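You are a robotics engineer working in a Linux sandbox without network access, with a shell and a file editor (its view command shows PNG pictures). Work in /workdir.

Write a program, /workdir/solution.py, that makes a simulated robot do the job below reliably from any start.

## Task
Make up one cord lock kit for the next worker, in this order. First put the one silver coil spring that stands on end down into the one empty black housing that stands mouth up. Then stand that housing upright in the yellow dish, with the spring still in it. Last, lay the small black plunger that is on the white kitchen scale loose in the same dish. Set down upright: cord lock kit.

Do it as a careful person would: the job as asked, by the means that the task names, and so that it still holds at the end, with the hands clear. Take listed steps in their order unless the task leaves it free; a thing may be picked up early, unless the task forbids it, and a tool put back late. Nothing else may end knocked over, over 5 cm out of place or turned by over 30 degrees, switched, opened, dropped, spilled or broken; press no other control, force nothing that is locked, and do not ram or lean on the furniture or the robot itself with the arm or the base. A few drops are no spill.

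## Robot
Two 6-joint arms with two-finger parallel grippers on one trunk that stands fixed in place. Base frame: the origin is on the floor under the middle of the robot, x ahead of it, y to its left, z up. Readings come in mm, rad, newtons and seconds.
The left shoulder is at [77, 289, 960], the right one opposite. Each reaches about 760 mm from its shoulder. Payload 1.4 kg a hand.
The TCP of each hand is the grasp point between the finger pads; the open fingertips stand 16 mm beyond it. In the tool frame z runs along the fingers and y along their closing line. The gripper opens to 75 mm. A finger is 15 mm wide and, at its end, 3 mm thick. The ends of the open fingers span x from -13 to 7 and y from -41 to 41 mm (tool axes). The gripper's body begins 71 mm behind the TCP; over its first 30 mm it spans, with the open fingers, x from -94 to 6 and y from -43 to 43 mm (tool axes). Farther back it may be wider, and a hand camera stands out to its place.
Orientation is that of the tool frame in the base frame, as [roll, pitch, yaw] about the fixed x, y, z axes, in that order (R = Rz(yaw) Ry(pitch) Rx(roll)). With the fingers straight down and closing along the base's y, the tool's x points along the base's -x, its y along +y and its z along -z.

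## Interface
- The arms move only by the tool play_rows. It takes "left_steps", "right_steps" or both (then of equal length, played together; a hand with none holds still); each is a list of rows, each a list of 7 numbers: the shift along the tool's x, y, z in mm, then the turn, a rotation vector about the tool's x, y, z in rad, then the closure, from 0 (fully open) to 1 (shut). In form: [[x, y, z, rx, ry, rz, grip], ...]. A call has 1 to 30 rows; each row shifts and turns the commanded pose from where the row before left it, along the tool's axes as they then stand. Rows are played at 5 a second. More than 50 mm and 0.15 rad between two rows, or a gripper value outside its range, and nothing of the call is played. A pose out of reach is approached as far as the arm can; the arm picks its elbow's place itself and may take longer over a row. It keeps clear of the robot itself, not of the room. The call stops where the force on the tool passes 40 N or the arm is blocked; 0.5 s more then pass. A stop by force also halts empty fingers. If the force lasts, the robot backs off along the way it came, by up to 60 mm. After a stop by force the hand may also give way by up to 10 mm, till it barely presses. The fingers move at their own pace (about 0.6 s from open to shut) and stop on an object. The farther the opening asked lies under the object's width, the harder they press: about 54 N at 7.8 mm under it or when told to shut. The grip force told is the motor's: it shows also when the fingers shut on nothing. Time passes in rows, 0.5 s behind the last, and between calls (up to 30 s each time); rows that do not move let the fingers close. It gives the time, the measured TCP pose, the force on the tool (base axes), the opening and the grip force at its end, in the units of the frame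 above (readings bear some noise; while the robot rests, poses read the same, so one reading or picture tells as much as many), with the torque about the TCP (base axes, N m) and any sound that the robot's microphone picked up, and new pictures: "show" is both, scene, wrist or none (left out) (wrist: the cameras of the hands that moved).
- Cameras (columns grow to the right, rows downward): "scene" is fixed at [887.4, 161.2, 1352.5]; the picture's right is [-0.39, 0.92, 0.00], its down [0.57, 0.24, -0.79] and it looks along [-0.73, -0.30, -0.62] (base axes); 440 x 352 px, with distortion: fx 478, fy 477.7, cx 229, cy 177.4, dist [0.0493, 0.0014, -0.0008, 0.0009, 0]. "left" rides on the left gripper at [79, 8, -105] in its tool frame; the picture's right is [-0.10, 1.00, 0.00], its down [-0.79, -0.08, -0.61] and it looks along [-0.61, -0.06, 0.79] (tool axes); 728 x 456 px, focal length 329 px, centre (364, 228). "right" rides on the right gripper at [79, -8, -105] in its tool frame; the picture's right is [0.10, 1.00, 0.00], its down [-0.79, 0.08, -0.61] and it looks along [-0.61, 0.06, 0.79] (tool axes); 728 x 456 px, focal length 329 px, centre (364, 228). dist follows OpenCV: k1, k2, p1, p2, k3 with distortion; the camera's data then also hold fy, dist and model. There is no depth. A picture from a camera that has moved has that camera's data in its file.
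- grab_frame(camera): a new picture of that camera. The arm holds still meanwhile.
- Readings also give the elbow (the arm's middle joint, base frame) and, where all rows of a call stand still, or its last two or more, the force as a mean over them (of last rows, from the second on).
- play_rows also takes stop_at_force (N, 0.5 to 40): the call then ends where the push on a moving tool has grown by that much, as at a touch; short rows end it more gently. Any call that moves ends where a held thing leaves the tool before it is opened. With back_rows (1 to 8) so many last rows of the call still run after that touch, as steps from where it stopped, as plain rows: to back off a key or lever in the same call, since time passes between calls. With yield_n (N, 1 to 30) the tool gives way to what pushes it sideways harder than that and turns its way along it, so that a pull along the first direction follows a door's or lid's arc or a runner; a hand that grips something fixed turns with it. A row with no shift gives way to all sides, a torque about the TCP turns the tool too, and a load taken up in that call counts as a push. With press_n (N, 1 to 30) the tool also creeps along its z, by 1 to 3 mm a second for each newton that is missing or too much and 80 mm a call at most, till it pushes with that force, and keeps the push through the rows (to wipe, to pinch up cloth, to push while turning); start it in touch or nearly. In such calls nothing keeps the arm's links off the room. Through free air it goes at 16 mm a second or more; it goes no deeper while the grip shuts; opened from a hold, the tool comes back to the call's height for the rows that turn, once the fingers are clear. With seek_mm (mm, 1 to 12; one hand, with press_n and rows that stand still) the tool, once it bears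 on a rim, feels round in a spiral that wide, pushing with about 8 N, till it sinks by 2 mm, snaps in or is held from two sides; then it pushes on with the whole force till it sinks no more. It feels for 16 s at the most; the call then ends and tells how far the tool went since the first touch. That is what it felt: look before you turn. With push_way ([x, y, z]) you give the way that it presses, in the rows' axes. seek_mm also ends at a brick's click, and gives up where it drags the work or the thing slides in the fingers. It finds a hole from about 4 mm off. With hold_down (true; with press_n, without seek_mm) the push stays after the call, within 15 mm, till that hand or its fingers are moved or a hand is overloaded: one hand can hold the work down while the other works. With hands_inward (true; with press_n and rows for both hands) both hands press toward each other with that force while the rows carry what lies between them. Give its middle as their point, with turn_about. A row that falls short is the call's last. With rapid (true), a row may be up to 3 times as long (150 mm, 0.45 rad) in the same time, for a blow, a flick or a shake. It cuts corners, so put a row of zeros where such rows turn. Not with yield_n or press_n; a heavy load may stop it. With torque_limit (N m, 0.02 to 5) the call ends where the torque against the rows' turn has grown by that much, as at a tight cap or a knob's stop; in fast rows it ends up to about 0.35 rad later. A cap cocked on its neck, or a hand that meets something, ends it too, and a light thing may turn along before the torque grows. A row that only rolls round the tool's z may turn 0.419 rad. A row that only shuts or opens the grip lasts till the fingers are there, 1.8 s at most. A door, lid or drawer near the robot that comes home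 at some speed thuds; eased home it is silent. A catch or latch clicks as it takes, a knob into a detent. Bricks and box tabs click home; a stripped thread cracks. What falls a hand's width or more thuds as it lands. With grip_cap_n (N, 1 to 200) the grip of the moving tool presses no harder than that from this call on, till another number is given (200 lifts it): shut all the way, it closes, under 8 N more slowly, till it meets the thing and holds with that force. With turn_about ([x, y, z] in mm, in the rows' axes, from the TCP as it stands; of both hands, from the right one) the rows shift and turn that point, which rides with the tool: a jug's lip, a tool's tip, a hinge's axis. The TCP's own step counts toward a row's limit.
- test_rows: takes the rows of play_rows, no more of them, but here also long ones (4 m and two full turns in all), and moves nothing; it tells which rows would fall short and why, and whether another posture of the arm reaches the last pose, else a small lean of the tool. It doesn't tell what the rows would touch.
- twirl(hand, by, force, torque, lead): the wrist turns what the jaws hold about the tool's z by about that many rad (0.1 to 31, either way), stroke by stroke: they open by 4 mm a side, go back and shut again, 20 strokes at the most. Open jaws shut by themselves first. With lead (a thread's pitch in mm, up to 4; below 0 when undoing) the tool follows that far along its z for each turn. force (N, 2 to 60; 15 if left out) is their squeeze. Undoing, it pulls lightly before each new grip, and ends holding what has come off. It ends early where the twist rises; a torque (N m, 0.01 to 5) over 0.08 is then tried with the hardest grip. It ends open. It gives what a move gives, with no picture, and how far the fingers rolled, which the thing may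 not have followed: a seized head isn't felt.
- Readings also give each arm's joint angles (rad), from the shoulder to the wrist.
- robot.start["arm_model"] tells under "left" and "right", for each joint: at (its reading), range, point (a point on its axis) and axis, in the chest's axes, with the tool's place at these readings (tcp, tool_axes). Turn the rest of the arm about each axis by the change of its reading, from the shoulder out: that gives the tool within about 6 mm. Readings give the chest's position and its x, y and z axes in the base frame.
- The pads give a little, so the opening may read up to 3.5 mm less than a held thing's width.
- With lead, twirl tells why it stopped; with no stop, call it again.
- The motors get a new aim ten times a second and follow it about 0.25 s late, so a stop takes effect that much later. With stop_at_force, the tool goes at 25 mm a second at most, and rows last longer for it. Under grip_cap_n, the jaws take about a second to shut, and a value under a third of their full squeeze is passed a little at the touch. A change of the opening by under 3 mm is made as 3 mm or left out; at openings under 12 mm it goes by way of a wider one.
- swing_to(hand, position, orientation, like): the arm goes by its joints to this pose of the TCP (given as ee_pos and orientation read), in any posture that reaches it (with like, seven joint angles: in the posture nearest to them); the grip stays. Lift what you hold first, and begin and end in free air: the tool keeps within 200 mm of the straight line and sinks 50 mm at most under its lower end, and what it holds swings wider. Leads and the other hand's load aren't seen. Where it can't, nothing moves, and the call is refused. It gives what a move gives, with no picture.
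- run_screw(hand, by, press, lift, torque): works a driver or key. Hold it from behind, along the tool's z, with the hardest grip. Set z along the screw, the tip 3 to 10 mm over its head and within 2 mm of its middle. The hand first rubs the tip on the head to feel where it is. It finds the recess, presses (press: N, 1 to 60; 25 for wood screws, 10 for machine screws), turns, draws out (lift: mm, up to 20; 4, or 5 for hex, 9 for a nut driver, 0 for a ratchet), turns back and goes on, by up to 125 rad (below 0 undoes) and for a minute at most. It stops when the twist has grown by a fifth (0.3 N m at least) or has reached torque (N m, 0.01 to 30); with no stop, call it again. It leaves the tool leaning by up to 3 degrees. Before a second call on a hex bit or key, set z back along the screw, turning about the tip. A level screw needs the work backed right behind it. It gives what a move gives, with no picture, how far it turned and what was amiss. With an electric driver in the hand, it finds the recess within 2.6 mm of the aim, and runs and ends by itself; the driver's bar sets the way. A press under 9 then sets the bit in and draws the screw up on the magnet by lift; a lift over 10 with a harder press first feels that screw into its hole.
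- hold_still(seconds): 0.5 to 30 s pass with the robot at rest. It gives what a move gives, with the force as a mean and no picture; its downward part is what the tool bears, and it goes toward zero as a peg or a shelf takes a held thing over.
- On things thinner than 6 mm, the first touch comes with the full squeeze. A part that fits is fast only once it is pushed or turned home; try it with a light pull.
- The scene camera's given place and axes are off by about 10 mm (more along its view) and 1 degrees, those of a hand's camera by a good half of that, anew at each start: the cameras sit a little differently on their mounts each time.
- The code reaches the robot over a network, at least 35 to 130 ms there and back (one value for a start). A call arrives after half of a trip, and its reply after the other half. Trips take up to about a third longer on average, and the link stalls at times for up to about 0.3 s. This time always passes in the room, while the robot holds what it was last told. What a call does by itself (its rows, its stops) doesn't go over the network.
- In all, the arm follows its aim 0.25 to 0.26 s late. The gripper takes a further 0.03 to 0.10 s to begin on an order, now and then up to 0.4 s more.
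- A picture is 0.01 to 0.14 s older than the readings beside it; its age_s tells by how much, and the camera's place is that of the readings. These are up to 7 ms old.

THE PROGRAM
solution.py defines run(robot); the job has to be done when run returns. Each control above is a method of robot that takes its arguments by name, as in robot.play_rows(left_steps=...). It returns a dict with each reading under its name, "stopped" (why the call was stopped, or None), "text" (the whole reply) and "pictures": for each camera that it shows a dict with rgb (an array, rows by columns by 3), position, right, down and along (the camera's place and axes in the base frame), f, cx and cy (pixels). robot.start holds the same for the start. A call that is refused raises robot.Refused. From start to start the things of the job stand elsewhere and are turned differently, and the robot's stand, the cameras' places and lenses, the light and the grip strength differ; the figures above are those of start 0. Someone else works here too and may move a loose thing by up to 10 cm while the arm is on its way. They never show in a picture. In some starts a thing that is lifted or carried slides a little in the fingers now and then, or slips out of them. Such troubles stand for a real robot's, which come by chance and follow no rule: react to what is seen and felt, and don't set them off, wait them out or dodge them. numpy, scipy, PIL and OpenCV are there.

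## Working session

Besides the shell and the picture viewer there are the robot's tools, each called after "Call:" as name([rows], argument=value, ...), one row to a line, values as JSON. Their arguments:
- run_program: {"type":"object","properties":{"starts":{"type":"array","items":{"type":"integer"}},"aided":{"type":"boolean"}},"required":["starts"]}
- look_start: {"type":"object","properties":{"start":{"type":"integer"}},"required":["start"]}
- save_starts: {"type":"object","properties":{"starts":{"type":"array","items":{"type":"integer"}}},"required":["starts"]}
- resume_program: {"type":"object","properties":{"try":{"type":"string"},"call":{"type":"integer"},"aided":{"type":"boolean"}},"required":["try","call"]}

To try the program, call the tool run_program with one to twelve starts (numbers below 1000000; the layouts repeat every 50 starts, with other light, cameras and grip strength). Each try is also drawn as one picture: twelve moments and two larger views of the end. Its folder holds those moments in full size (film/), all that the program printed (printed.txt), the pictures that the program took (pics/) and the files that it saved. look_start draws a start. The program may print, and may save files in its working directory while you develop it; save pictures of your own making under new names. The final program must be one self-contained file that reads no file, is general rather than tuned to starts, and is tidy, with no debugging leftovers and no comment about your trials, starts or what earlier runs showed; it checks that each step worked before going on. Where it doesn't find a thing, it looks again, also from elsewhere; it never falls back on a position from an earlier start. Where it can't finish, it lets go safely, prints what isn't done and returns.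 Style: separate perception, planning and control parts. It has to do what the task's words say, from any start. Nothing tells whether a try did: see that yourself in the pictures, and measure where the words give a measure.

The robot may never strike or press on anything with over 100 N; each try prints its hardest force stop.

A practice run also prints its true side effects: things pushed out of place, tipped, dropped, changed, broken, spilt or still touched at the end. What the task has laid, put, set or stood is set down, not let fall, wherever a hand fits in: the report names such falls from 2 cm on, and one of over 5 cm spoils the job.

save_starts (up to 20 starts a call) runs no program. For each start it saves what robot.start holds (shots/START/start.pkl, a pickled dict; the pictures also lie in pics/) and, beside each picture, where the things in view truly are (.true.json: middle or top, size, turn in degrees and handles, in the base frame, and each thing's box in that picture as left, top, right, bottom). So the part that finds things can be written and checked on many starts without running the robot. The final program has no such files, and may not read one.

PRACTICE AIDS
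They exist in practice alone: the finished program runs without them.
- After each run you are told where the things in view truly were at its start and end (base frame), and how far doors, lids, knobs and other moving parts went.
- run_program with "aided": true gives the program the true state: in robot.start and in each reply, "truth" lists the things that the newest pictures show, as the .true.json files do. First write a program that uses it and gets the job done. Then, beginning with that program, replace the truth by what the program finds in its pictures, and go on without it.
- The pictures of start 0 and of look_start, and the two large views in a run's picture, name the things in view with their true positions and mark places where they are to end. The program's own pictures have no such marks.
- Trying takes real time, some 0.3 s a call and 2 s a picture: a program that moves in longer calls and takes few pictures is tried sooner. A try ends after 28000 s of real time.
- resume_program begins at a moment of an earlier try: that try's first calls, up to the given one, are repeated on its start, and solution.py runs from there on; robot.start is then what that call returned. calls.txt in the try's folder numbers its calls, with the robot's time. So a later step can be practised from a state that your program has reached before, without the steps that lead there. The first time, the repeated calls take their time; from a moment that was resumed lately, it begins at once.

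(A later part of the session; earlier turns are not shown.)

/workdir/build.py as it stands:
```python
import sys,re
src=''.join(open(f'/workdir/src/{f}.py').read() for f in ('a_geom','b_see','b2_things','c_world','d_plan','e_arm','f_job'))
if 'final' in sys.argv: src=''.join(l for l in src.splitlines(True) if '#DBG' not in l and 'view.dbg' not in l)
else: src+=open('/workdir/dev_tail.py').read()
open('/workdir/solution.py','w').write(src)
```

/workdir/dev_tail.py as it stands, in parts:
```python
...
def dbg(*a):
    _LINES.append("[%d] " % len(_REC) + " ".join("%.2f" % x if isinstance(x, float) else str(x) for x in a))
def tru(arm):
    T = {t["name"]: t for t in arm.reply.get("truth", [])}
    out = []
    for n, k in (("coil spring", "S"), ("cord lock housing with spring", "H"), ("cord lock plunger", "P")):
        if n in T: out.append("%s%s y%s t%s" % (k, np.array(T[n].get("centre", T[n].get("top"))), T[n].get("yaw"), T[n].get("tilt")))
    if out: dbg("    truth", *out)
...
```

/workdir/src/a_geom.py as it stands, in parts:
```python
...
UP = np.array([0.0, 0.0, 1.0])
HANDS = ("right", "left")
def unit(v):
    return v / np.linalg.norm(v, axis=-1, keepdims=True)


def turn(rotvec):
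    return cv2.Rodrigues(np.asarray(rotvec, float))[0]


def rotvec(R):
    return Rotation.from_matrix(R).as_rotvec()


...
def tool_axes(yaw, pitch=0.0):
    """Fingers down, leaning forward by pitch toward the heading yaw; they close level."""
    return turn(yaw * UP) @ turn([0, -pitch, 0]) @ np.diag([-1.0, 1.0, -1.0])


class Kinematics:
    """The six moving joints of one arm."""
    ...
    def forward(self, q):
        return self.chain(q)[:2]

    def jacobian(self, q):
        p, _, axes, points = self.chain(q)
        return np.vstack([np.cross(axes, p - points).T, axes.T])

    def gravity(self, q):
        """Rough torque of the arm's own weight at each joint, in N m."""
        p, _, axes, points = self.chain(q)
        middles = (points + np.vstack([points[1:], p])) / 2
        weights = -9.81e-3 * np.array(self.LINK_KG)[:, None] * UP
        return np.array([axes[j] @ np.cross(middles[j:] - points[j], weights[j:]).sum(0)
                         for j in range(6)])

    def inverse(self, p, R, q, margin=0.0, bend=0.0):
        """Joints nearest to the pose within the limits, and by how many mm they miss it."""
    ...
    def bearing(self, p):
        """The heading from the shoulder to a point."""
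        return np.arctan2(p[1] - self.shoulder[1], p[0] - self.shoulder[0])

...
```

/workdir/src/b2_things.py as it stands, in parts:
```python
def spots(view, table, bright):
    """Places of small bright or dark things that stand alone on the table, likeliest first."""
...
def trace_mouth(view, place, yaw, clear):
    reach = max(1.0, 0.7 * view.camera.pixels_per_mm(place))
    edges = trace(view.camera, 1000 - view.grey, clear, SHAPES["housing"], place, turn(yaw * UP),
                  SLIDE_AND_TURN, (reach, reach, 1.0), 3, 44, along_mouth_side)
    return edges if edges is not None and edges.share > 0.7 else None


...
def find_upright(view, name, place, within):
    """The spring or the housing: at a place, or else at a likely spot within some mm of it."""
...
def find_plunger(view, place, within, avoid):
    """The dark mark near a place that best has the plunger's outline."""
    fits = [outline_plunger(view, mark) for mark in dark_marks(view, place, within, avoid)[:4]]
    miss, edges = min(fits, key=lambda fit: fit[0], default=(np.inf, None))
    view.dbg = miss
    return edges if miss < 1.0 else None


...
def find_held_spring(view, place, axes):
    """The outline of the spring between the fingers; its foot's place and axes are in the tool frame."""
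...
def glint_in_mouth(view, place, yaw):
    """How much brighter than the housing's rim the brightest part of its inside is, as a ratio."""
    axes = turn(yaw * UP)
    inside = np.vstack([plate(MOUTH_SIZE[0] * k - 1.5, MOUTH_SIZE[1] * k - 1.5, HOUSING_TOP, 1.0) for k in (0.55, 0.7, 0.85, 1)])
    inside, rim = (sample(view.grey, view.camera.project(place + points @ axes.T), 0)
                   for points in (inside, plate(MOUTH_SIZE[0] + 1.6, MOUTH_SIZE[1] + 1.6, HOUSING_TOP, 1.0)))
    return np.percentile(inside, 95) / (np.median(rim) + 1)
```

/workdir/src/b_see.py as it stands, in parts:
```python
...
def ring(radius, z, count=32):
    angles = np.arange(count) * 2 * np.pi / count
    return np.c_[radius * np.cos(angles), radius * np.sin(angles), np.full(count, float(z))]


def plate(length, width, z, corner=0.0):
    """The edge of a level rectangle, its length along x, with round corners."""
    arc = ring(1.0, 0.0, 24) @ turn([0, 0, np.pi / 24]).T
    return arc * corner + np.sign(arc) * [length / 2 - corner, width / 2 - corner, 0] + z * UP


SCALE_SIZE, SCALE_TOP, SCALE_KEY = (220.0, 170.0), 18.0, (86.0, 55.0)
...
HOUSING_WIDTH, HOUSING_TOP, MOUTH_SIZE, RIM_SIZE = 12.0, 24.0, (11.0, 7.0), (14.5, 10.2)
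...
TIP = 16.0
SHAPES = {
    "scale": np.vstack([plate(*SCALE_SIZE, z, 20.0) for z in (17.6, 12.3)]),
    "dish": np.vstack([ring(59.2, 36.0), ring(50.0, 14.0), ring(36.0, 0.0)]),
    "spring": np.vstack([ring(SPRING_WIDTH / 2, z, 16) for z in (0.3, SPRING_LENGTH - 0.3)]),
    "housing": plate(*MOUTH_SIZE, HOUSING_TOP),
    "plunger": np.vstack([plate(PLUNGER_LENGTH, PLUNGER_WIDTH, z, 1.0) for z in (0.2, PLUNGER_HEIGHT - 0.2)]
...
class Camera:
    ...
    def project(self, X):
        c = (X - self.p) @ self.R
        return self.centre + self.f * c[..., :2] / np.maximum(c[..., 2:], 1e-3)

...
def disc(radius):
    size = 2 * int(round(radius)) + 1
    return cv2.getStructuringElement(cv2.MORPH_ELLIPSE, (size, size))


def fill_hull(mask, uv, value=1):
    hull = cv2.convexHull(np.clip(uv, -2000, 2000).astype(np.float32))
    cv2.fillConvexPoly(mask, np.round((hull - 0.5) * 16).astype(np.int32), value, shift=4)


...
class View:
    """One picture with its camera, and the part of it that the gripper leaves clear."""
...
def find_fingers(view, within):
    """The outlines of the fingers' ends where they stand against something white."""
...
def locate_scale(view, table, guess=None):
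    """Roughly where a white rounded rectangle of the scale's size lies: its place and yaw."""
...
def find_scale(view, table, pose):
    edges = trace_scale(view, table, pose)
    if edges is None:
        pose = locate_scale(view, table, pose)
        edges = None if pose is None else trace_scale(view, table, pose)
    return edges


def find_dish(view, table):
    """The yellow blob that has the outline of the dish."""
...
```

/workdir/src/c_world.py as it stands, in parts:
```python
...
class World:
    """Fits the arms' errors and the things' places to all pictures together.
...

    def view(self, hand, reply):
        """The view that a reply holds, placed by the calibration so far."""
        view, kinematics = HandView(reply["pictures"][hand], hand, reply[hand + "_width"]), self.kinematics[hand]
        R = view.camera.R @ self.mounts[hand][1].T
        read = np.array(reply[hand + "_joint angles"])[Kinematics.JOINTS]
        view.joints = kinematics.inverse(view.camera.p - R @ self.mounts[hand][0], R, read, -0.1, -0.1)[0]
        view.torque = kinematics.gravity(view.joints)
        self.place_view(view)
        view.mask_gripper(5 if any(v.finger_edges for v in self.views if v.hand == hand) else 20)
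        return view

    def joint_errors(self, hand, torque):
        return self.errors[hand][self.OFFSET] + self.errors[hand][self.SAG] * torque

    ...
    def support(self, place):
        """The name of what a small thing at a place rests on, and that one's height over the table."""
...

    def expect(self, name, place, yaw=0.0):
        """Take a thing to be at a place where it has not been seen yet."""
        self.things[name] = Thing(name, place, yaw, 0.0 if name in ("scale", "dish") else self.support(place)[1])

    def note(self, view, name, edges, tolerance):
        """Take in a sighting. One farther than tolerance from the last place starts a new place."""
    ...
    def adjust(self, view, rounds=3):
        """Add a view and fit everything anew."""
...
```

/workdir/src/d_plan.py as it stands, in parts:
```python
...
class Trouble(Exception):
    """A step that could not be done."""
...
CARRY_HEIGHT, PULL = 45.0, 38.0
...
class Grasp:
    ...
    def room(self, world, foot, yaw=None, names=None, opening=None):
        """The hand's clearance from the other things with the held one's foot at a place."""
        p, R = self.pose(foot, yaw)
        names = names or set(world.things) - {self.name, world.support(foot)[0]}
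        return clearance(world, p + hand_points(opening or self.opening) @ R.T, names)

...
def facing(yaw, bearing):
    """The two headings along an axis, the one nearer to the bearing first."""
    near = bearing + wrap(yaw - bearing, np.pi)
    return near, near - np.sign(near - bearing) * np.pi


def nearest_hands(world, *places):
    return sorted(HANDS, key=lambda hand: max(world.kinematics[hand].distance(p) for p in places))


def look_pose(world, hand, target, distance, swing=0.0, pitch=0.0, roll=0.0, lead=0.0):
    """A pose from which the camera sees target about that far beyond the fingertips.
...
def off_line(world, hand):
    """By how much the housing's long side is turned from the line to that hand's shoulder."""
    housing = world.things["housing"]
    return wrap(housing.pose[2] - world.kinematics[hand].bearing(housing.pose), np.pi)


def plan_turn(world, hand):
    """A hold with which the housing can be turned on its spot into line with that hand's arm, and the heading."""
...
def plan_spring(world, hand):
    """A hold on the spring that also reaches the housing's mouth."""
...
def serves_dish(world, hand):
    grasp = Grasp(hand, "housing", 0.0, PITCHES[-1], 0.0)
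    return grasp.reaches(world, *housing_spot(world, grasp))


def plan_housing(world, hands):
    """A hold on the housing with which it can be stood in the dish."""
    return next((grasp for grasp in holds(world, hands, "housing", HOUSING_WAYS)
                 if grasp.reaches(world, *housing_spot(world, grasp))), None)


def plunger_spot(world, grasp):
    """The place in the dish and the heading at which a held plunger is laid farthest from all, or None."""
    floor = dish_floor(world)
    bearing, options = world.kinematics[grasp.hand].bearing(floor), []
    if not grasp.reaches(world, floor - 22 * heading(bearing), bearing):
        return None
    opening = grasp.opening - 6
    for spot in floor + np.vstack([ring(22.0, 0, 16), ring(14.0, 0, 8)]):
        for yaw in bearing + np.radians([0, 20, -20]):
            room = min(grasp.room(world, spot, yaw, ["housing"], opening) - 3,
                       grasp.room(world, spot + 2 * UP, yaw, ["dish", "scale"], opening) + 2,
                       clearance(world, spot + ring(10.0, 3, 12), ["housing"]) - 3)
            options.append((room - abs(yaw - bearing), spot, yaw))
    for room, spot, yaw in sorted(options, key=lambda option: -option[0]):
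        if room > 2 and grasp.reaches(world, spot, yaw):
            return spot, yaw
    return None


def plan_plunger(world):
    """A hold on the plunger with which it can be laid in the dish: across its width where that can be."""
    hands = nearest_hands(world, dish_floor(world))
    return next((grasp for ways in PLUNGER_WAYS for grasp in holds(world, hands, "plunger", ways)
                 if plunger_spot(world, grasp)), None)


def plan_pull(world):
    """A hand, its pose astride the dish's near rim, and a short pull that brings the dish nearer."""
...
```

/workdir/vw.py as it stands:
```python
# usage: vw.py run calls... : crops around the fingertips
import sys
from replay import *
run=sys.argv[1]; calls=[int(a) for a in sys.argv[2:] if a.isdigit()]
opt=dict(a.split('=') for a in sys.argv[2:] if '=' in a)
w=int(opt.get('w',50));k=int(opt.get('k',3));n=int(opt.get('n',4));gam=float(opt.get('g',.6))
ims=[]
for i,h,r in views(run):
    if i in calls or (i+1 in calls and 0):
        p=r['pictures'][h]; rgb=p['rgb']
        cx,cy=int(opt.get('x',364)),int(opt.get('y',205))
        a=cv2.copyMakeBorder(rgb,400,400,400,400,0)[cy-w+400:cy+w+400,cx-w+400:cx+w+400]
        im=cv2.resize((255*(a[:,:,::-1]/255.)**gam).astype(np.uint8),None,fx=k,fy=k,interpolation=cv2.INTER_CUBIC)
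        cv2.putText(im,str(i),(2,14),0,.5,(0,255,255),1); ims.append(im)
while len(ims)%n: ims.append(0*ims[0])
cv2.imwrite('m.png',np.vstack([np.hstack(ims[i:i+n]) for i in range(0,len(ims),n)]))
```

```bash
cd /workdir && python - <<'EOF'
def sub(f,a,b,n=1):
    s=open(f).read(); assert a in s,(f,a); open(f,'w').write(s.replace(a,b,n))
f='src/d_plan.py'
sub(f,'''    for spot in floor + np.vstack([ring(22.0, 0, 16), ring(14.0, 0, 8)]):''','''    for spot in floor + np.vstack([ring(22.0, 0, 24), ring(18.0, 0, 16), ring(14.0, 0, 8)]):''')
sub(f,'grasp.room(world, spot + 2 * UP, yaw, ["dish", "scale"], opening) + 2','grasp.room(world, spot + 4 * UP, yaw, ["dish", "scale"], opening) + 2')
EOF
python t9.py | grep -E "^( 7| 9|14|16|17|27| 0)"
cat > src/e_arm.py <<'EOF'


# ---------------------------------------------------------------- control: one arm

class Arm:
    """Moves a hand to true poses, making up for the calibrated errors and the joints' friction."""

    FRICTION = np.array([0.003, 0.009, 0.008, 0.006, 0.006, 0.006])
    FINEST = np.array([0.0015, 0.0008, 0.001, 0.002, 0.004, 0.004])

    def __init__(self, robot, hand, world):
        self.robot, self.hand, self.world = robot, hand, world
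        self.kinematics = world.kinematics[hand]
        self.bias, self.play, self.way, self.droop = np.zeros((4, 6))
        self.friction = self.FRICTION.copy()
        self.read(robot.start)
        self.aim = self.joints.copy()
        self.closure, self.held = 0.0, None

    def read(self, reply):
        self.reply, self.opening = reply, reply[self.hand + "_width"]
        R = Rotation.from_euler("xyz", reply[self.hand + "_orientation"]).as_matrix()
        near = np.array(reply[self.hand + "_joint angles"])[Kinematics.JOINTS]
        p = np.array(reply[self.hand + "_ee_pos"], float)
        self.joints = self.kinematics.inverse(p, R, near, -0.1, -0.1)[0] + self.bias

    def error(self, joints):
        return self.world.joint_errors(self.hand, self.kinematics.gravity(joints)) + self.play

    def pose(self):
        return self.kinematics.forward(self.joints + self.error(self.joints))

    def foot(self):
        """Where the held thing's foot is."""
        p, R = self.pose()
        return p + R @ self.held.foot

    def look(self):
        self.reply = {**self.reply, **self.robot.grab_frame(camera=self.hand)}
        view = self.world.view(self.hand, self.reply, self.play)
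        self.bias = self.bias + 0.5 * (view.joints - self.joints)
        self.joints, self.play = view.joints, view.play
        return view

    def move(self, p, R, pace=35.0):
        """Go straight to a pose, by pace mm a row."""
        start, axes = self.pose()
        spin = rotvec(axes.T @ R)
        count = int(np.ceil(max(np.linalg.norm(p - start) / pace, np.linalg.norm(spin) / 0.11, 1)))
        if np.linalg.norm(p - start) > 60:
            self.play = np.zeros(6)
        q, path = self.joints, []
        for share in np.arange(1, count + 1) / count:
            true, miss = self.kinematics.inverse(start + share * (p - start), axes @ turn(share * spin),
                                                 q + self.error(q), 0.08, 0.2)
            q = true - self.error(true)
            path.append(q)
        if miss > 5:
            raise Trouble(f"the {self.hand} hand can't reach {np.round(p)}")
        self.follow(path)

    def shift(self, by, pace=35.0):
        p, R = self.pose()
        self.move(p + by, R, pace)

    def carry(self, place, R, pace):
        """Take the held thing's foot to a place."""
        self.move(place - R @ self.held.foot, R, pace)

    def sidestep(self, by):
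        """Move the fingertips along their closing line with the last joint alone, which is the finest."""
        R = self.kinematics.forward(self.joints)[1]
        self.follow([self.joints + np.eye(6)[5] * by / (self.kinematics.jacobian(self.joints)[:3, 5] @ R[:, 1])])

    def follow(self, path):
        """Play a path of joint readings. Each joint's aim leads it by its friction."""
        before, way, last = self.joints, self.way, self.joints
        lag = self.aim - self.joints
        short = np.abs(path[-1] - before).max() < 0.2
        aims = []
        for q in path:
            moves = np.abs(q - last) > self.FINEST
            way = np.where(moves, np.sign(q - last), way)
            last = np.where(moves, q, last)
            droop = np.where(short & (way == self.way), lag - way * self.friction, self.droop)
            aims.append(last + droop + way * self.friction)
        self.send(aims)
        moved = way * (self.joints - before) > 0.004
        surprise = (self.aim - self.joints - self.droop - way * self.friction) * moved
        self.droop = self.droop + 0.25 * surprise
        self.friction = np.clip(self.friction + 0.15 * way * surprise, 0.3 * self.FRICTION, 2.5 * self.FRICTION)
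        self.way = way
        dbg("  mv", self.hand[0], len(path), "want", (last - before) * 1e3, "miss", (self.joints - last) * 1e3, "lag", (self.aim - self.joints) * 1e3, "xyz", self.kinematics.forward(self.joints)[0] - self.kinematics.forward(last)[0])  #DBG

    def send(self, aims, **options):
        rows = []
        for aim in aims:
            parts = 1 + int(np.abs(self.row(self.aim, aim) / [28, 28, 28, 0.085, 0.085, 0.085]).max())
            stops = np.linspace(self.aim, aim, parts + 1)
            rows += [self.row(a, b) for a, b in zip(stops, stops[1:])]
            self.aim = aim
        rows = [[*map(float, row), self.closure] for row in rows + [np.zeros(6)]]
        for first in range(0, len(rows), 30):
            self.read(self.robot.play_rows(**{self.hand + "_steps": rows[first:first + 30]}, **options))
            if self.reply["stopped"] or "out of reach" in self.reply["text"]:
                self.aim, self.way = self.joints.copy(), np.zeros(6)
                raise Trouble(f"the {self.hand} arm was stopped: {self.reply['stopped'] or 'out of reach'}")
        if self.held and self.opening < 3:
            raise Trouble(f"the {self.held.name} is not in the hand")

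    def row(self, start, end):
        (p, R), (to, axes) = self.kinematics.forward(start), self.kinematics.forward(end)
        return np.r_[R.T @ (to - p), rotvec(R.T @ axes)]

    def spread(self, opening):
        """Set empty fingers to an opening with the next move."""
        if not self.held:
            self.closure = 1 - opening / 75

    def open(self, opening):
        self.held = None
        self.spread(opening)
        self.send([self.aim])

    def grip(self, force):
        self.closure = 1.0
        self.send([self.aim] * 2, grip_cap_n=force)

    def rise(self, height):
        """Go straight up till the fingertips are that high over the table."""
        p, R = self.pose()
        missing = self.world.table + height - (p + TIP * R[:, 2])[2]
        if missing > 6:
            self.shift(missing * UP, 20)

    def travel(self, p, R, height=58.0):
        """Go to a pose, passing at least that high over the table."""
        self.rise(height)
        lack = self.world.table + height - (p + TIP * R[:, 2])[2]
        if lack > 6:
            self.move(p + lack * UP, R)
        self.move(p, R)

    def park(self):
        side = np.sign(self.kinematics.shoulder[1])
        self.travel(np.r_[self.kinematics.shoulder[:2] + [220, side * 90], self.world.table + 240], tool_axes(side * 0.3), 100)
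EOF
cat > src/f_job.py <<'EOF'


# ---------------------------------------------------------------- control: looking

class Lookout:
    """Moves the hands' cameras about to calibrate them and to find things."""

    CALIBRATION_VIEWS = ((190, 0, 12, 0), (150, -45, 0, 0), (110, -45, 20, 10), (100, 0, 5, -12), (150, 45, 0, 0),
                         (110, 40, 20, 0), (150, 0, 30, 12), (120, -20, 8, 0), (120, 20, 15, -8), (170, -30, 5, 8))
    SWEEP = ((380, 170), (560, 170), (520, -20), (380, 350))

    def __init__(self, robot):
        self.robot, self.world = robot, World(robot.start)
        self.arms = {hand: Arm(robot, hand, self.world) for hand in HANDS}
        self.first_views = [View(robot.start["pictures"]["scene"])] + [self.world.view(hand, robot.start) for hand in HANDS]
        self.active, self.calibrated, self.loaded = None, set(), False

    def place(self, name):
        return self.world.place(self.world.things[name])

    def activate(self, hand):
        """That arm, with the other one out of its way."""
        for other in HANDS:
            if other != hand and self.active in (None, other):
                self.arms[other].park()
        self.active = hand
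        return self.arms[hand]

    def use(self, hand):
        if hand not in self.calibrated:
            self.calibrate(hand)
        return self.activate(hand)

    def overviews(self, hands):
        """Sets of wide views, each from farther afield than the one before."""
        yield self.first_views
        if self.active and not self.arms[self.active].held:
            self.arms[self.active].park()
        yield [View(self.robot.grab_frame(camera="scene")["pictures"]["scene"])]
        for hand in hands:
            for x, y in self.SWEEP:
                pose = look_pose(self.world, hand, np.array([x, y if hand == "left" else -y, self.world.table]), 230, lead=0.3)
                if pose is not None:
                    self.activate(hand).travel(*pose, 210)
                    yield [self.arms[hand].look()]

    def calibrate(self, hand):
        """Look at the scale from several poses, with the fingers standing out against it."""
        world = self.world
        if "scale" in world.things and self.calibrate_over_scale(self.activate(hand)):
            return
        for views in self.overviews(HANDS):
            for pose in (locate_scale(view, world.table) for view in views):
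                if pose is not None:
                    world.expect("scale", pose, pose[2])
                    if self.calibrate_over_scale(self.activate(hand)):
                        return
        raise Trouble("the scale was not found")

    def calibrate_over_scale(self, arm):
        world, good, fingers = self.world, 0, [0, 0]
        for k, (distance, *angles) in enumerate(self.CALIBRATION_VIEWS):
            pose = look_pose(world, arm.hand, self.place("scale") + SCALE_TOP * UP, distance, *np.radians(angles), -0.06)
            if pose is None:
                continue
            arm.spread((50, 34, 60)[k % 3])
            arm.travel(*pose, 100)
            view = arm.look()
            view.finger_edges = find_fingers(view, 12 if min(fingers) else 40)
            for edges in view.finger_edges:
                fingers[int(edges.points[0, 1] > 0)] += 1
            edges = find_scale(view, world.table, world.things["scale"].pose)
            if edges is not None:
                world.note(view, "scale", edges, 20 if good > 1 else 80)
                good += 1
            world.adjust(view, 4)
            dbg("cal", arm.hand, k, good, fingers, world.things["scale"].pose, world.table)  #DBG
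            if good >= 7 and min(fingers) >= 3 or k >= 3 and not good:
                break
        if good >= 3 and min(fingers) >= 1:
            self.calibrated.add(arm.hand)
        return arm.hand in self.calibrated

    def sight(self, arm, name, within=130.0):
        """Take a picture and find a thing within some mm of where it was; tells whether it was found."""
        world, view = self.world, arm.look()
        place = self.place(name)
        if name == "dish":
            edges = find_dish(view, world.table)
        elif name == "plunger":
            scale = world.support(place)[0] == "scale" and find_scale(view, world.table, world.things["scale"].pose)
            if scale:
                world.note(view, "scale", scale, 15)
            edges = find_plunger(view, place, within, world.dark_things())
        else:
            edges = find_upright(view, name, place, within)
        if edges is not None:
            dbg("see", name, edges.place - place, round(np.degrees(edges.yaw)), getattr(view, "dbg", 0), *(["glint", float(glint_in_mouth(view, edges.place, edges.yaw))] if name == "housing" else []))  #DBG
            world.note(view, name, edges, 15 if name == "dish" else 8)
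        else: dbg("see", name, "NOT FOUND", getattr(view, "dbg", 0))  #DBG
        world.adjust(view)
        self.view = view
        return edges is not None

    def inspect(self, arm, name, within=130.0):
        """Look at a thing from afar and then from near; tells whether it is there."""
        arm.spread(40)
        views = [(110, 0), (90, 0.4), (90, -0.4)] if name == "dish" else [(100, 0), (45, 0.5), (45, -0.5), (45, 0)]
        found, glints = 0, []
        for k, (distance, swing) in enumerate(views):
            if k == 0 and self.world.things[name].seen and name != "dish":
                distance = 60
            pose = look_pose(self.world, arm.hand, self.place(name) + 20 * UP, distance, swing, lead=0.15)
            if pose is None:
                continue
            arm.travel(*pose)
            if self.sight(arm, name, within):
                found += 1
                if name == "housing":
                    glints.append(glint_in_mouth(self.view, self.place(name), self.world.things[name].pose[2]))
            if found >= 2 and self.world.things[name].seen >= (2 if name == "dish" else 3) or k == 1 and not found:
                break
        if glints:
            self.loaded = max(glints) > 1.6
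        return found >= 2

    def leads(self, name, views):
        """Places where these views may show a thing, likeliest first."""
        table = self.world.table
        if name == "dish":
            return [edges.place for edges in (find_dish(view, table) for view in views) if edges is not None]
        found = [spot for view in views for spot in spots(view, table, name == "spring")]
        return [place for _, place in sorted(found, key=lambda spot: -spot[0]) if place[0] > 200]

    def locate(self, name, hand=None):
        """Find a thing from near: where it was last, else by following the leads in ever wider views."""
        world, tried = self.world, []
        if name in world.things and self.inspect(self.use(hand or self.hand_for(self.place(name))), name):
            return
        for views in self.overviews([hand] if hand else HANDS):
            for place in self.leads(name, views)[:6]:
                chosen = hand or self.hand_for(place)
                if world.kinematics[chosen].distance(place) > 800 or any(np.linalg.norm(place - p) < 25 for p in tried):
                    continue
                tried.append(place)
                arm = self.use(chosen)
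                world.expect(name, place)
                if self.inspect(arm, name, 60):
                    return
        world.things.pop(name, None)
        raise Trouble(f"the {name} was not found")

    def hand_for(self, place):
        if self.active and self.world.kinematics[self.active].distance(place) < 600:
            return self.active
        return nearest_hands(self.world, place)[0]


# ---------------------------------------------------------------- control: the job

class Held:
    """A thing between the fingers: its foot's place and its axes in the tool frame."""

    def __init__(self, name, foot, axes):
        self.name, self.foot, self.axes = name, foot, axes


class Job(Lookout):
    GRIP_FORCE = {"spring": 9, "housing": 14, "plunger": 12}
    LEAST_WIDTH = {"spring": 3.5, "housing": 7.5, "plunger": 6.0}

    def take(self, grasp):
        """Close in on a thing from above, looking as the hand comes down, and grip it."""
        world, name, arm = self.world, grasp.name, self.use(grasp.hand)
        thing, unseen = world.things[name], 0
        arm.spread(grasp.opening)
        p, R = grasp.pose(self.place(name))
        arm.travel(p + 40 * UP, R)
        for height in (24, 11, 0, None, None, None, None):
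            unseen = 0 if self.sight(arm, name) else unseen + 1
            if world.things[name] is not thing or unseen > 1 and height is not None:
                raise Trouble(f"the {name} is no longer where it was")
            (p, R), (here, axes) = grasp.pose(self.place(name)), arm.pose()
            across = (p - here) @ axes[:, 1]
            miss = p - here - across * axes[:, 1]
            if height is not None:
                arm.move(p + height * UP, R, 8)
                continue
            dbg("take", name, "miss", miss, "across", across)  #DBG
            if abs(miss[2] + 0.2) > (1.2 if name == "plunger" else 1.8) or np.linalg.norm(miss[:2]) > 2.2:
                arm.shift(0.8 * miss)
            elif abs(across) > 0.7:
                arm.sidestep(across)
            else:
                break
        p, R = arm.pose()
        held = Held(name, R.T @ (self.place(name) - p) * [1, 0, 1], R.T @ turn(thing.pose[2] * UP))
        arm.grip(self.GRIP_FORCE[name])
        dbg("gripped", name, arm.opening, arm.reply[arm.hand + "_finger_force"], held.foot)  #DBG
        if arm.opening < self.LEAST_WIDTH[name]:
            arm.open(grasp.opening)
            raise Trouble(f"the grip missed the {name}")
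        arm.held = held
        del world.things[name]
        return arm

    def lift(self, arm):
        arm.shift((self.world.table + CARRY_HEIGHT - arm.foot()[2]) * UP, 10)
        arm.look(); tru(arm)  #DBG

    def set_down(self, arm, place, R, opening, depth=2.0):
        """Lower the held thing till it bears on a place, let go and draw the hand up."""
        arm.carry(place + 9 * UP, R, 8)
        arm.carry(place - depth * UP, R, 4)
        for _ in range(2):
            dbg("set", arm.foot() - place)  #DBG
            if (arm.foot() - place)[2] < 2.5 - depth:
                break
            arm.shift(-2.5 * UP)
        held, foot, axes = arm.held, arm.foot(), arm.pose()[1] @ arm.held.axes
        dbg("set", foot - place); arm.look(); tru(arm)  #DBG
        arm.open(opening)
        arm.look(); tru(arm)  #DBG
        self.world.expect(held.name, foot, np.arctan2(axes[1, 0], axes[0, 0]))
        arm.shift(30 * UP, 8)

    def line_up_housing(self, hand):
        """Turn the housing on its spot till its long side points along that hand's arm."""
        plan = plan_turn(self.world, hand)
        if plan is None:
            raise Trouble("the housing is out of reach")
        grasp, yaw = plan
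        dbg("TURN", grasp.hand, np.degrees([grasp.pitch, yaw - grasp.yaw]))  #DBG
        if grasp.hand != self.active:
            self.locate("housing", grasp.hand)
        arm = self.take(grasp)
        place, R = np.r_[arm.foot()[:2], self.world.table], tool_axes(yaw, grasp.pitch)
        arm.shift(9 * UP, 5)
        arm.carry(place + 9 * UP, R, 8)
        self.set_down(arm, place, R, 22)
        self.locate("housing", hand)

    def spring_into_housing(self):
        world = self.world
        self.locate("spring")
        hand = nearest_hands(world, self.place("spring"), self.place("housing"))[0]
        if hand != self.active:
            self.locate("spring", hand)
            self.locate("housing", hand)
        if abs(off_line(world, hand)) > 0.2:
            self.line_up_housing(hand)
        grasp = plan_spring(world, hand)
        if grasp is None:
            raise Trouble("the spring is out of reach")
        dbg("SPRING", grasp.hand, np.degrees([grasp.pitch, off_line(world, hand)]))  #DBG
        arm = self.take(grasp)
        self.lift(arm)
        housing = None
        for _ in range(3):
            housing, mouth = world.things["housing"], self.place("housing") + HOUSING_TOP * UP
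            R = tool_axes(facing(housing.pose[2], arm.kinematics.bearing(mouth))[0], grasp.pitch)
            arm.carry(np.r_[mouth[:2], world.table + CARRY_HEIGHT], R, 22)
            if not self.sight(arm, "housing"):
                self.locate("housing", hand)
            if world.things["housing"] is housing:
                break
        self.insert(arm, R)

    def insert(self, arm, R):
        """Lower the held spring into the mouth and let go of it there."""
        for _ in range(5):
            for height in (16, 10, 4):
                self.check_held_spring(arm) if height == 16 else None
                arm.carry(self.place("housing") + (HOUSING_TOP + height) * UP, R, 5)
                along, across, height = self.aim_spring(arm)
            for _ in range(4):
                if abs(across) < 0.2:
                    break
                arm.sidestep(across)
                along, across, height = self.aim_spring(arm)
            if abs(along) < 1.6 and abs(across) < 0.3:
                for _ in range(6):
                    arm.shift(-3 * UP)
                    along, across, height = self.aim_spring(arm)
                    if height < -6:
                        arm.open(15)
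                        arm.look(); tru(arm)  #DBG
                        arm.shift(30 * UP, 8)
                        return
                    if height > 0.5 and abs(across) > 0.25:
                        arm.sidestep(across)
            arm.shift((20 - height) * UP, 5)
        raise Trouble("the spring did not go into the housing")

    def check_held_spring(self, arm):
        edges = find_held_spring(arm.look(), arm.held.foot, arm.held.axes)
        dbg("held", arm.held.foot, None if edges is None else (edges.place, np.degrees(rotvec(edges.axes @ arm.held.axes.T))))  #DBG
        if edges is not None:
            arm.held.foot = edges.place * [1, 0, 1]

    def aim_spring(self, arm):
        """The mouth's offset from under the spring, along and across, and the spring's height over it."""
        world, view = self.world, arm.look()
        mask = np.zeros(view.grey.shape, np.uint8)
        fill_hull(mask, view.tool_camera.project(arm.held.foot + SHAPES["spring"] @ arm.held.axes.T))
        clear = view.clear * (1 - cv2.dilate(mask, disc(3)))
        edges = trace_mouth(view, self.place("housing"), world.things["housing"].pose[2], clear)
        dbg("  mouth", None if edges is None else (edges.place - self.place("housing"), len(edges.points)))  #DBG
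        if edges is not None:
            world.note(view, "housing", edges, 8)
        world.adjust(view)
        R = arm.pose()[1]
        miss = self.place("housing") + HOUSING_TOP * UP - arm.foot()
        dbg("aim", np.array([miss @ unit(R[:, 0] * [1, 1, 0]), miss @ unit(R[:, 1] * [1, 1, 0]), -miss[2]])); tru(arm)  #DBG
        return miss @ unit(R[:, 0] * [1, 1, 0]), miss @ unit(R[:, 1] * [1, 1, 0]), -miss[2]

    def draw_dish_nearer(self):
        plan = plan_pull(self.world)
        if plan is None or self.pulled:
            raise Trouble("the dish is out of reach")
        hand, p, R, pull = plan
        dbg("PULL", hand, pull)  #DBG
        arm, self.pulled = self.use(hand), True
        arm.spread(26)
        arm.travel(p - 35 * R[:, 2], R)
        arm.move(p, R, 8)
        arm.look(); tru(arm)  #DBG
        arm.open(9)
        arm.look(); tru(arm)  #DBG
        arm.shift(pull, 5)
        arm.look(); tru(arm)  #DBG
        arm.open(26)
        arm.shift(-30 * R[:, 2], 8)
        self.world.expect("dish", self.place("dish") + pull)
        self.locate("dish", hand)
        tru(arm)  #DBG

    def over_dish(self, arm, grasp, spot_for):
        """Carry the held thing to over its spot in the dish; gives that spot and the hand's axes."""
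        for _ in range(3):
            dish, found = self.world.things["dish"], spot_for(self.world, grasp)
            if found is None:
                break
            spot, R = found[0], tool_axes(found[1], grasp.pitch)
            arm.carry(np.r_[spot[:2], self.world.table + CARRY_HEIGHT], R, 22)
            tru(arm)  #DBG
            before = self.place("dish")
            if not self.sight(arm, "dish"):
                self.locate("dish", arm.hand)
            elif self.world.things["dish"] is dish:
                return spot + self.place("dish") - before, R
        raise Trouble("no spot in the dish is in reach")

    def housing_into_dish(self):
        world = self.world
        self.locate("dish")
        if not any(serves_dish(world, hand) for hand in HANDS):
            self.draw_dish_nearer()
        hands = nearest_hands(world, self.place("dish"))
        grasp = plan_housing(world, hands)
        if grasp is None:
            return self.line_up_housing(hands[0])
        dbg("HOUSING", grasp.hand, np.degrees([grasp.pitch, off_line(world, grasp.hand)]))  #DBG
        if grasp.hand != self.active:
            self.locate("dish", grasp.hand)
        self.locate("housing", grasp.hand)
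        arm = self.take(grasp)
        self.lift(arm)
        self.set_down(arm, *self.over_dish(arm, grasp, housing_spot), 21)

    def plunger_into_dish(self):
        grasp = plan_plunger(self.world)
        if grasp is None:
            raise Trouble("no hand reaches both the plunger and the dish")
        dbg("PLUNGER", grasp.hand, np.degrees(grasp.pitch), grasp.opening)  #DBG
        if grasp.hand != self.active:
            self.locate("plunger", grasp.hand)
        arm = self.take(grasp)
        self.lift(arm)
        self.set_down(arm, *self.over_dish(arm, grasp, plunger_spot), arm.opening + 7, -1.0)

    def in_dish(self, name):
        return self.world.support(self.place(name))[0] == "dish"

    def next_step(self):
        """Look at how the work stands; gives the step to do, or None if all is done."""
        self.locate("housing")
        if not self.loaded:
            return self.spring_into_housing
        if not self.in_dish("housing"):
            return self.housing_into_dish
        if "plunger" not in self.world.things:
            self.world.expect("plunger", self.place("scale"))
        self.locate("plunger")
        return None if self.in_dish("plunger") else self.plunger_into_dish

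    def work(self):
        self.pulled = False
        for _ in range(7):
            try:
                step = self.next_step()
                if step is None:
                    return
                step()
            except Trouble as trouble:
                dbg("TROUBLE", trouble); print(len(_REC), trouble)  #DBG
                arm = self.arms[self.active]
                if arm.held:
                    arm.look(); tru(arm)  #DBG
                    return
        print("Not done")


def run(robot):
    job = Job(robot)
    job.work()
    job.arms[job.active].park()
EOF
python - <<'EOF'
def sub(f,a,b,n=1):
    s=open(f).read(); assert a in s,(f,a); open(f,'w').write(s.replace(a,b,n))
f='/workdir/src/c_world.py'
sub(f,'def view(self, hand, reply):','def view(self, hand, reply, play=0.0):')
sub(f,'''        view.torque = kinematics.gravity(view.joints)
''','''        view.torque, view.play = kinematics.gravity(view.joints), np.zeros(6) + play
''')
sub(f,'''    def expect(self''','''    def dark_things(self):
        """Places of what could be taken for the plunger: the housing, and the key in any corner of the scale."""
        scale = self.things["scale"]
        places = list(self.place(scale) + plate(*2 * np.array(SCALE_KEY), SCALE_TOP)[::6] @ turn(scale.pose[2] * UP).T)
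        if "housing" in self.things:
            places += [self.place(self.things["housing"]) + z * UP for z in (4, 12, 20)]
        return places

    def expect(self''')
sub('/workdir/dev_tail.py','''(("coil spring", "S"),''','''(("yellow dish", "D"), ("coil spring", "S"),''')
EOF
python build.py; python -c "import solution"
```

```text
 0 T r p 0 by  46 S r p 0 room  19 | H r p 3 off    0 room   7   6 | P r p15 o23 off  -48 sep 34 0.3s
 7 T r p 0 by -14 S r p 0 room  47 | H l p42 off   88 room 100   3 | P l p42 o23 off   20 sep 34 1.5s
 9 T r p 0 by  61 S r p 0 room  35 PULL r [-35. -14.] 33 | H r p45 off    0 room 100   2 FAIL 2.1s
14 T r p 0 by -29 S r p 0 room  78 PULL r [-35. -15.] 33 | H r p45 off    0 room 100   2 FAIL 2.3s
16 T r p39 by -61 S r p24 room 100 PULL r [-35. -15.] 30 | H r p39 off    0 room  34   4 | P r p45 o31 off   14 sep 34 3.5s
17 T r p 0 by -70 S r p 0 room   6 PULL l [-36.  13.] 33 | H l p42 off   77 room 100   3 | P l p42 o23 off   18 sep 27 1.5s
27 T r p 6 by -44 S r p 6 room  84 | H r p36 off    0 room  51   4 | P r p42 o31 off   20 sep 35 2.0s
```

Call:
run_program(starts=[0,18,9], aided=true)

```text
start 0: the program ran to its end; ended at 766 s after 493 calls; force stops 0; side effects: none; picture: runs/009_start0/film.png
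truly, at the start (base frame, mm): coil spring middle [368.0, -2.0, 758.0], turned -159.0 degrees; housing pocket top [412.0, -138.0, 752.0], turned 159.0 degrees; cord lock housing with spring middle [412.0, -138.0, 762.0], turned 159.0 degrees; yellow dish top [511.0, -135.0, 757.0], turned -19.0 degrees; cord lock plunger middle [416.0, 92.0, 771.0], turned 90.0 degrees; kitchen scale middle [450.0, 122.0, 759.0], turned 90.0 degrees; kitchen scale tare button middle [536.0, 177.0, 769.0], slid to -0.0 (shut 0.0, open 2.0); yellow parts dish middle [511.0, -135.0, 769.0], turned -19.0 degrees; green drinking bottle middle [650.0, 272.0, 849.0], turned 90.0 degrees; hand brush middle [750.0, -168.0, 789.0], turned 180.0 degrees
truly, at the end (base frame, mm): coil spring middle [416.0, -187.0, 753.0], turned 166.0 degrees; housing pocket top [408.0, -139.0, 752.0], turned -155.0 degrees; cord lock housing with spring middle [408.0, -139.0, 762.0], turned -155.0 degrees; yellow dish top [511.0, -135.0, 757.0], turned -19.0 degrees; cord lock plunger middle [416.0, 92.0, 771.0], turned 90.0 degrees; kitchen scale middle [450.0, 122.0, 759.0], turned 90.0 degrees; yellow parts dish middle [511.0, -135.0, 769.0], turned -19.0 degrees; kitchen scale tare button middle [536.0, 177.0, 769.0], slid to -0.0 (shut 0.0, open 2.0); green drinking bottle middle [650.0, 272.0, 849.0], turned 90.0 degrees
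truly, parts that move: kitchen scale tare button slides from 0 (shut) to 2 (open) mm: -0 at the start, -0 to -0 on the way, -0 at the end
190 the right hand can't reach [ 623.0 -211.0  970.0]
250 the right hand can't reach [ 623.0 -212.0  970.0]
310 the right hand can't reach [ 622.0 -211.0  970.0]
372 the right hand can't reach [ 474.0 -163.0  972.0]
429 the right hand can't reach [325.0 127.0 971.0]
491 the right hand can't reach [ 475.0 -166.0  972.0]
Not done

start 18: the program ran to its end; ended at 1250 s after 745 calls; force stops 0; side effects: none; picture: runs/009_start18/film.png
truly, at the start (base frame, mm): coil spring middle [368.0, -137.0, 758.0], turned 21.0 degrees; housing pocket top [385.0, -39.0, 752.0], turned -98.0 degrees; cord lock housing with spring middle [385.0, -39.0, 762.0], turned -98.0 degrees; yellow dish top [576.0, -37.0, 757.0], turned 8.0 degrees; cord lock plunger middle [366.0, 127.0, 771.0], turned 90.0 degrees; kitchen scale middle [400.0, 157.0, 759.0], turned 90.0 degrees; kitchen scale tare button middle [486.0, 212.0, 769.0], slid to -0.0 (shut 0.0, open 2.0); bottle cap middle [600.0, 307.0, 940.0], turned 90.0 degrees; yellow parts dish middle [576.0, -37.0, 769.0], turned 8.0 degrees; green drinking bottle middle [600.0, 307.0, 849.0], turned 90.0 degrees; hand brush middle [700.0, -133.0, 789.0], turned 180.0 degrees
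truly, at the end (base frame, mm): housing pocket top [386.0, -36.0, 752.0], turned -143.0 degrees; cord lock housing with spring middle [386.0, -36.0, 762.0], turned -143.0 degrees; yellow dish top [576.0, -37.0, 757.0], turned 8.0 degrees; cord lock plunger middle [366.0, 127.0, 771.0], turned 90.0 degrees; bottle cap middle [595.0, 305.0, 940.0], turned 80.0 degrees; kitchen scale middle [400.0, 157.0, 759.0], turned 90.0 degrees; kitchen scale tare button middle [486.0, 212.0, 769.0], slid to -0.0 (shut 0.0, open 2.0); green drinking bottle middle [595.0, 305.0, 849.0], turned 80.0 degrees; cord lock housing middle [615.0, 477.0, 756.0], turned 79.0 degrees; cord lock housing middle [513.0, 673.0, 772.0], turned 177.0 degrees; cord lock housing middle [482.0, 703.0, 772.0], turned 47.0 degrees; cord lock plunger middle [630.0, 459.0, 753.0], turned 169.0 degrees; cord lock housing middle [513.0, 673.0, 760.0], turned 176.0 degrees; cord lock housing middle [640.0, 440.0, 756.0], turned 119.0 degrees; cord lock housing middle [482.0, 703.0, 760.0], turned 46.0 degrees; cord lock plunger middle [639.0, 489.0, 759.0], turned -151.0 degrees
truly, parts that move: kitchen scale tare button slides from 0 (shut) to 2 (open) mm: -0 at the start, -0 to -0 on the way, -0 at the end
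216 the right hand can't reach [ 683.0 -209.0  971.0]
295 the right hand can't reach [ 593.0 -222.0  974.0]
429 the right hand can't reach [ 704.0 -185.0  971.0]
515 the right hand can't reach [401.0 -31.0 975.0]
601 the right hand can't reach [ 689.0 -212.0  971.0]
743 the right hand can't reach [ 686.0 -209.0  971.0]
Not done

start 9: the program ran to its end; ended at 153 s after 159 calls; force stops 0; side effects: spring is still touched; picture: runs/009_start9/film.png
truly, at the start (base frame, mm): coil spring middle [385.0, -95.0, 758.0], turned -89.0 degrees; housing pocket top [455.0, -111.0, 752.0], turned 145.0 degrees; cord lock housing with spring middle [455.0, -111.0, 762.0], turned 145.0 degrees; yellow dish top [725.0, -35.0, 757.0], turned 9.0 degrees; cord lock plunger middle [537.0, 120.0, 771.0], turned 90.0 degrees; kitchen scale middle [571.0, 150.0, 759.0], turned 90.0 degrees
truly, at the end (base frame, mm): coil spring middle [276.0, -388.0, 975.0], turned -149.0 degrees; housing pocket top [455.0, -102.0, 752.0], turned -156.0 degrees; cord lock housing with spring middle [455.0, -102.0, 762.0], turned -156.0 degrees; yellow dish top [725.0, -35.0, 757.0], turned 9.0 degrees; cord lock plunger middle [537.0, 120.0, 771.0], turned 90.0 degrees; kitchen scale middle [571.0, 150.0, 759.0], turned 90.0 degrees
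truly, parts that move: kitchen scale tare button slides from 0 (shut) to 2 (open) mm: -0 at the start, -0 to -0 on the way, -0 at the end
156 the spring did not go into the housing
```

```bash
cd /workdir && cat > lg.sh <<'EOF'
#!/bin/bash
# lg.sh run from to [pattern-to-drop]
awk -v a=$2 -v b=$3 '{n=substr($1,2,length($1)-2)+0; if(n>=a&&n<=b)print}' runs/$1/dbg.txt | grep -vE "${4:-  mv |cal }" | sed -E 's/ +/ /g; s/\.0([] ])/\1/g; s/ D\[[^]]*\] y[^ ]* t[^ ]*//; s/ P\[[^]]*\] y90 t90//' | cut -c1-170
EOF
chmod +x lg.sh; ./lg.sh 009_start0 15 135
```

```text
[24] see housing [ -3.9 -26.7 0] 157 0.48574418 glint 1.20
[26] see housing [ 0.5 -0.5 0] 159 0.66126436 glint 0.79
[28] see housing [0.8 1.3 0] 157 0.63818383 glint 0.99
[30] see spring [-11.7 10.5 0] 0 0.40
[32] see spring [0.2 0.3 0] 0 0.55
[34] see spring [ 1.8 -0.2 -0] 0 0.48
[34] TURN right [ 0 46.7]
[37] see housing [-0.4 1 0] 160 0.8454749 glint 0.27
[39] see housing [-0.2 0.3 0] 159 0.8211563 glint 0.25
[41] see housing [-0.6 1.6 0] 159 0.8368273 glint 0.11
[43] see housing [-0.4 0.5 0] 159 0.8249884 glint 0.06
[43] take housing miss [ 0.8 -0.3 0.5] across 2.06
[45] see housing [-0 -0.2 0] 159 0.8067216 glint 0.09
[45] take housing miss [ 0.4 -0.2 0.7] across -1.36
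[47] see housing [-0.3 -0.2 0] 159 0.8015826 glint 0.08
[47] take housing miss [ 0.6 -0.3 1.2] across 0.07
[48] gripped housing 11.30 23.60 [-0.9 0 23.8]
[52] set [-2.7 -2 -1.1]
[52] set [-2.7 -2 -1.1]
[53] truth S[368 -2 758] y-159 t0 H[ 409 -138 762] y-155 t0
[55] truth S[368 -2 758] y-159 t0 H[ 408 -139 762] y-155 t0
[59] see housing [ 0.8 -0.3 0] 25 0.61023706 glint 0.50
[61] see housing [-1.6 1.4 0] 25 0.59011984 glint 0.50
[63] see housing [ 1.5 -1 0] 26 0.731517 glint 0.47
[63] SPRING right [0 0.2]
[66] see spring [-1.2 1 0] 0 0.20
[68] see spring [ 0.1 0.2 -0] 0 0.19
[70] see spring [-0.2 0 0] 0 0.16
[72] see spring [-0.4 -0.2 0] 0 0.28
[72] take spring miss [-0.4 -0.4 0.2] across -0.78
[74] see spring [-0.1 -0.2 0] 0 0.28
[74] take spring miss [0.4 0.4 2.4] across -0.09
[76] see spring [0.7 0.3 0] 0 0.36
[76] take spring miss [-0.2 -0.3 -0.3] across -0.11
[77] gripped spring 5.30 13.40 [ 0.9 -0 26.8]
[79] truth S[365 -4 797] y-159 t1 H[ 408 -139 762] y-155 t0
[81] see housing [-0.2 0.1 0] 26 0.8697006 glint 0.27
[82] held [ 0.9 -0 26.8] (array([ 1.6, -0.1, 29.9]), array([-0.4, -4.6, 0]))
[84] mouth (array([-0.6, -0.4, -0]), 23)
[84] aim [-2.4 -1 14.5]
[84] truth S[ 404 -140 800] y-179 t1 H[ 408 -139 762] y-155 t0
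[86] mouth (array([ 0.6, -0.2, 0]), 10)
[86] aim [-4.5 -0.3 7]
[86] truth S[ 403 -140 793] y-179 t1 H[ 408 -139 762] y-155 t0
[88] mouth (array([-0.3, -0.6, -0]), 22)
[88] aim [ 1.9 -0 4.3]
[88] truth S[ 408 -139 790] y-179 t0 H[ 408 -139 762] y-155 t0
[90] held [ 1.6 -0 29.9] (array([ 3.2, 0.3, 34.9]), array([-1.2, 12.0, 0]))
[92] mouth (array([-0.2, 1.2, 0]), 35)
[92] aim [ 1.6 1.4 17.4]
[92] truth S[ 410 -139 808] y-179 t0 H[ 408 -139 762] y-155 t0
[94] mouth (array([-0.4, 0.3, 0]), 35)
[94] aim [ 4.6 1.3 11.2]
[94] truth S[ 412 -138 802] y-179 t1 H[ 408 -139 762] y-155 t0
[96] mouth (array([-0.5, 0.5, 0]), 14)
[96] aim [-0.4 1 3.7]
[96] truth S[ 408 -140 795] y-179 t0 H[ 408 -139 762] y-155 t0
[98] mouth (array([ 0.3, -0.1, -0]), 9)
[98] aim [-1.3 -0.1 2.3]
[98] truth S[ 407 -139 793] y180 t1 H[ 408 -139 762] y-155 t0
[100] mouth (array([0.1, 0.1, 0]), 9)
[100] aim [-1 -0.1 1.2]
[100] truth S[ 407 -139 792] y180 t1 H[ 408 -139 762] y-155 t0
[102] mouth None
[102] aim [-1.5 -0.8 -2.1]
[102] truth S[ 406 -139 789] y180 t1 H[ 408 -139 762] y-155 t0
[104] mouth None
[104] aim [-2 -1.5 -5]
[104] truth S[ 406 -138 786] y180 t1 H[ 408 -139 762] y-155 t0
[106] mouth None
[106] aim [-2.1 -1.1 -8.2]
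[106] truth S[ 406 -138 783] y180 t1 H[ 408 -139 762] y-155 t0
[108] truth S[ 407 -140 782] y-180 t15 H[ 408 -139 762] y-155 t0
[111] see housing [ 1.4 -2.2 0] 26 0.7176867 glint 0.37
[113] see housing [-0.8 1.6 0] 25 0.63087887 glint 0.52
[115] see spring NOT FOUND 0
[117] see spring NOT FOUND 0
[119] see spring NOT FOUND 2.10
[121] see spring [ 3.5 11.1 0] 0 0.91
[123] see spring NOT FOUND 0
[125] see spring NOT FOUND 5.57
[127] see spring NOT FOUND 7.58
[129] see spring NOT FOUND 5.82
[131] see spring NOT FOUND inf
[133] see spring NOT FOUND 8.58
```

```bash
cd /workdir && ./lg.sh 009_start0 78 108 'truth|mouth' ; rm -f m.png; python vw.py runs/009_start0 79 81 82 90 100 106 w=50 k=2 n=6 g=0.8
```

```text
[78] mv r 5 want [ 0 -66 -58.7 124.8 0 0] miss [-0.5 3.2 16 -9.3 -0.1 -1.5] lag [ 2 -12.1 -23.1 16.4 -2.3 -0] xyz [-2 -2.4 -5]
[80] mv r 7 want [-346.9 -186.4 315 -131.7 0 15.3] miss [ 2 -0.4 -9.9 5 -1.5 1.2] lag [ -3 -10.3 -3.8 3.3 -3.5 1] xyz [1.5 1.9 2.3]
[81] see housing [-0.2 0.1 0] 26 0.8697006 glint 0.27
[82] held [ 0.9 -0 26.8] (array([ 1.6, -0.1, 29.9]), array([-0.4, -4.6, 0]))
[83] mv r 2 want [ 0 3.3 15 -13.1 5.4 -4] miss [ 0.4 -2 12.2 -3.3 -0.5 2.8] lag [ -3.2 20.5 -10.5 3.2 0.3 -7.7] xyz [-3 -1 -1.8]
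[84] aim [-2.4 -1 14.5]
[85] mv r 2 want [ -2 11.3 0 -15.1 0 0] miss [ 0.2 8.2 -0.1 7.9 -0.2 -2.9] lag [-3.4 11.3 -9.2 -4.6 0.7 -4.9] xyz [-2.8 -1.4 -2.7]
[86] aim [-4.5 -0.3 7]
[87] mv r 1 want [ 0 1.9 6.2 -26.7 0 0] miss [-1.5 0.8 -2.4 -0.5 -0.6 -0.4] lag [-1.2 10.7 -7 -3.5 1.4 -3.6] xyz [ 1 -0.1 0.2]
[88] aim [ 1.9 -0 4.3]
[89] mv r 4 want [ 0 -26.3 -22.5 48.7 0 0] miss [-3.6 1 -4.4 3.1 -0.3 -1.9] lag [ 2.7 -12.2 -14.7 9.4 1.3 -2] xyz [ 1.2 -1 0.6]
[90] held [ 1.6 -0 29.9] (array([ 3.2, 0.3, 34.9]), array([-1.2, 12.0, 0]))
[91] mv r 1 want [3.7 0 0 4 0 0] miss [-1.2 -6 0.1 -3.1 -1.4 -2.3] lag [ 5 -6.2 -15 12.7 1.9 0] xyz [1.5 0.3 2.1]
[92] aim [ 1.6 1.4 17.4]
[93] mv r 2 want [ 3.1 14.9 8.1 -15.3 0 4.9] miss [ -2.6 -3.4 -2.1 -10.8 -0.8 -4.2] lag [ 6.8 19.5 -7.5 9.8 1.1 5.9] xyz [3.9 0.7 1.3]
[94] aim [ 4.6 1.3 11.2]
[95] mv r 2 want [ 3.3 12.4 12.8 -9.8 0 4.1] miss [ 0.9 1.6 -1.3 2.7 3.9 -1.9] lag [ 5.5 17.1 -5 5.5 -2.9 7.4] xyz [-0.3 -0.5 -0.2]
[96] aim [-0.4 1 3.7]
[97] mv r 1 want [ 0 0 0 0 0 21.7] miss [ 0.8 4.5 -1 1.5 1.4 -0.2] lag [ 5 12.3 -4.4 4.4 -2.7 7.3] xyz [-0.6 -0.2 -1.4]
[98] aim [-1.3 -0.1 2.3]
[99] mv r 1 want [ 0 5.3 3.9 -9.5 0 0] miss [ 0.4 -2.6 -2.6 5.5 0.5 0.6] lag [ 5.2 14.8 -1.4 -1.1 -2.1 7.6] xyz [-0.1 0.1 1.6]
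[100] aim [-1 -0.1 1.2]
[101] mv r 1 want [ 0 5.4 3.9 -9.5 0 0] miss [ 1.8 -2 3.1 -1.5 0.5 1.7] lag [ 4 16.9 -3.2 -0.4 -1.8 6.4] xyz [-0.7 0.4 0.1]
[102] aim [-1.5 -0.8 -2.1]
[103] mv r 1 want [ 0 5.5 3.7 -9.4 0 0] miss [ 1.3 -1.7 2.9 -1.3 0.2 1.4] lag [ 2.8 18.1 -6.7 1.3 -1.8 5.3] xyz [-0.6 0.3 0]
[104] aim [-2 -1.5 -5]
[105] mv r 1 want [ 0 5.6 3.6 -9.4 0 0] miss [-0.9 3.4 -4.4 4.2 -0.1 -0.7] lag [ 3.2 14.9 -2.5 -2.9 -1.5 5.9] xyz [ 0.2 -0.3 -0.3]
[106] aim [-2.1 -1.1 -8.2]
```

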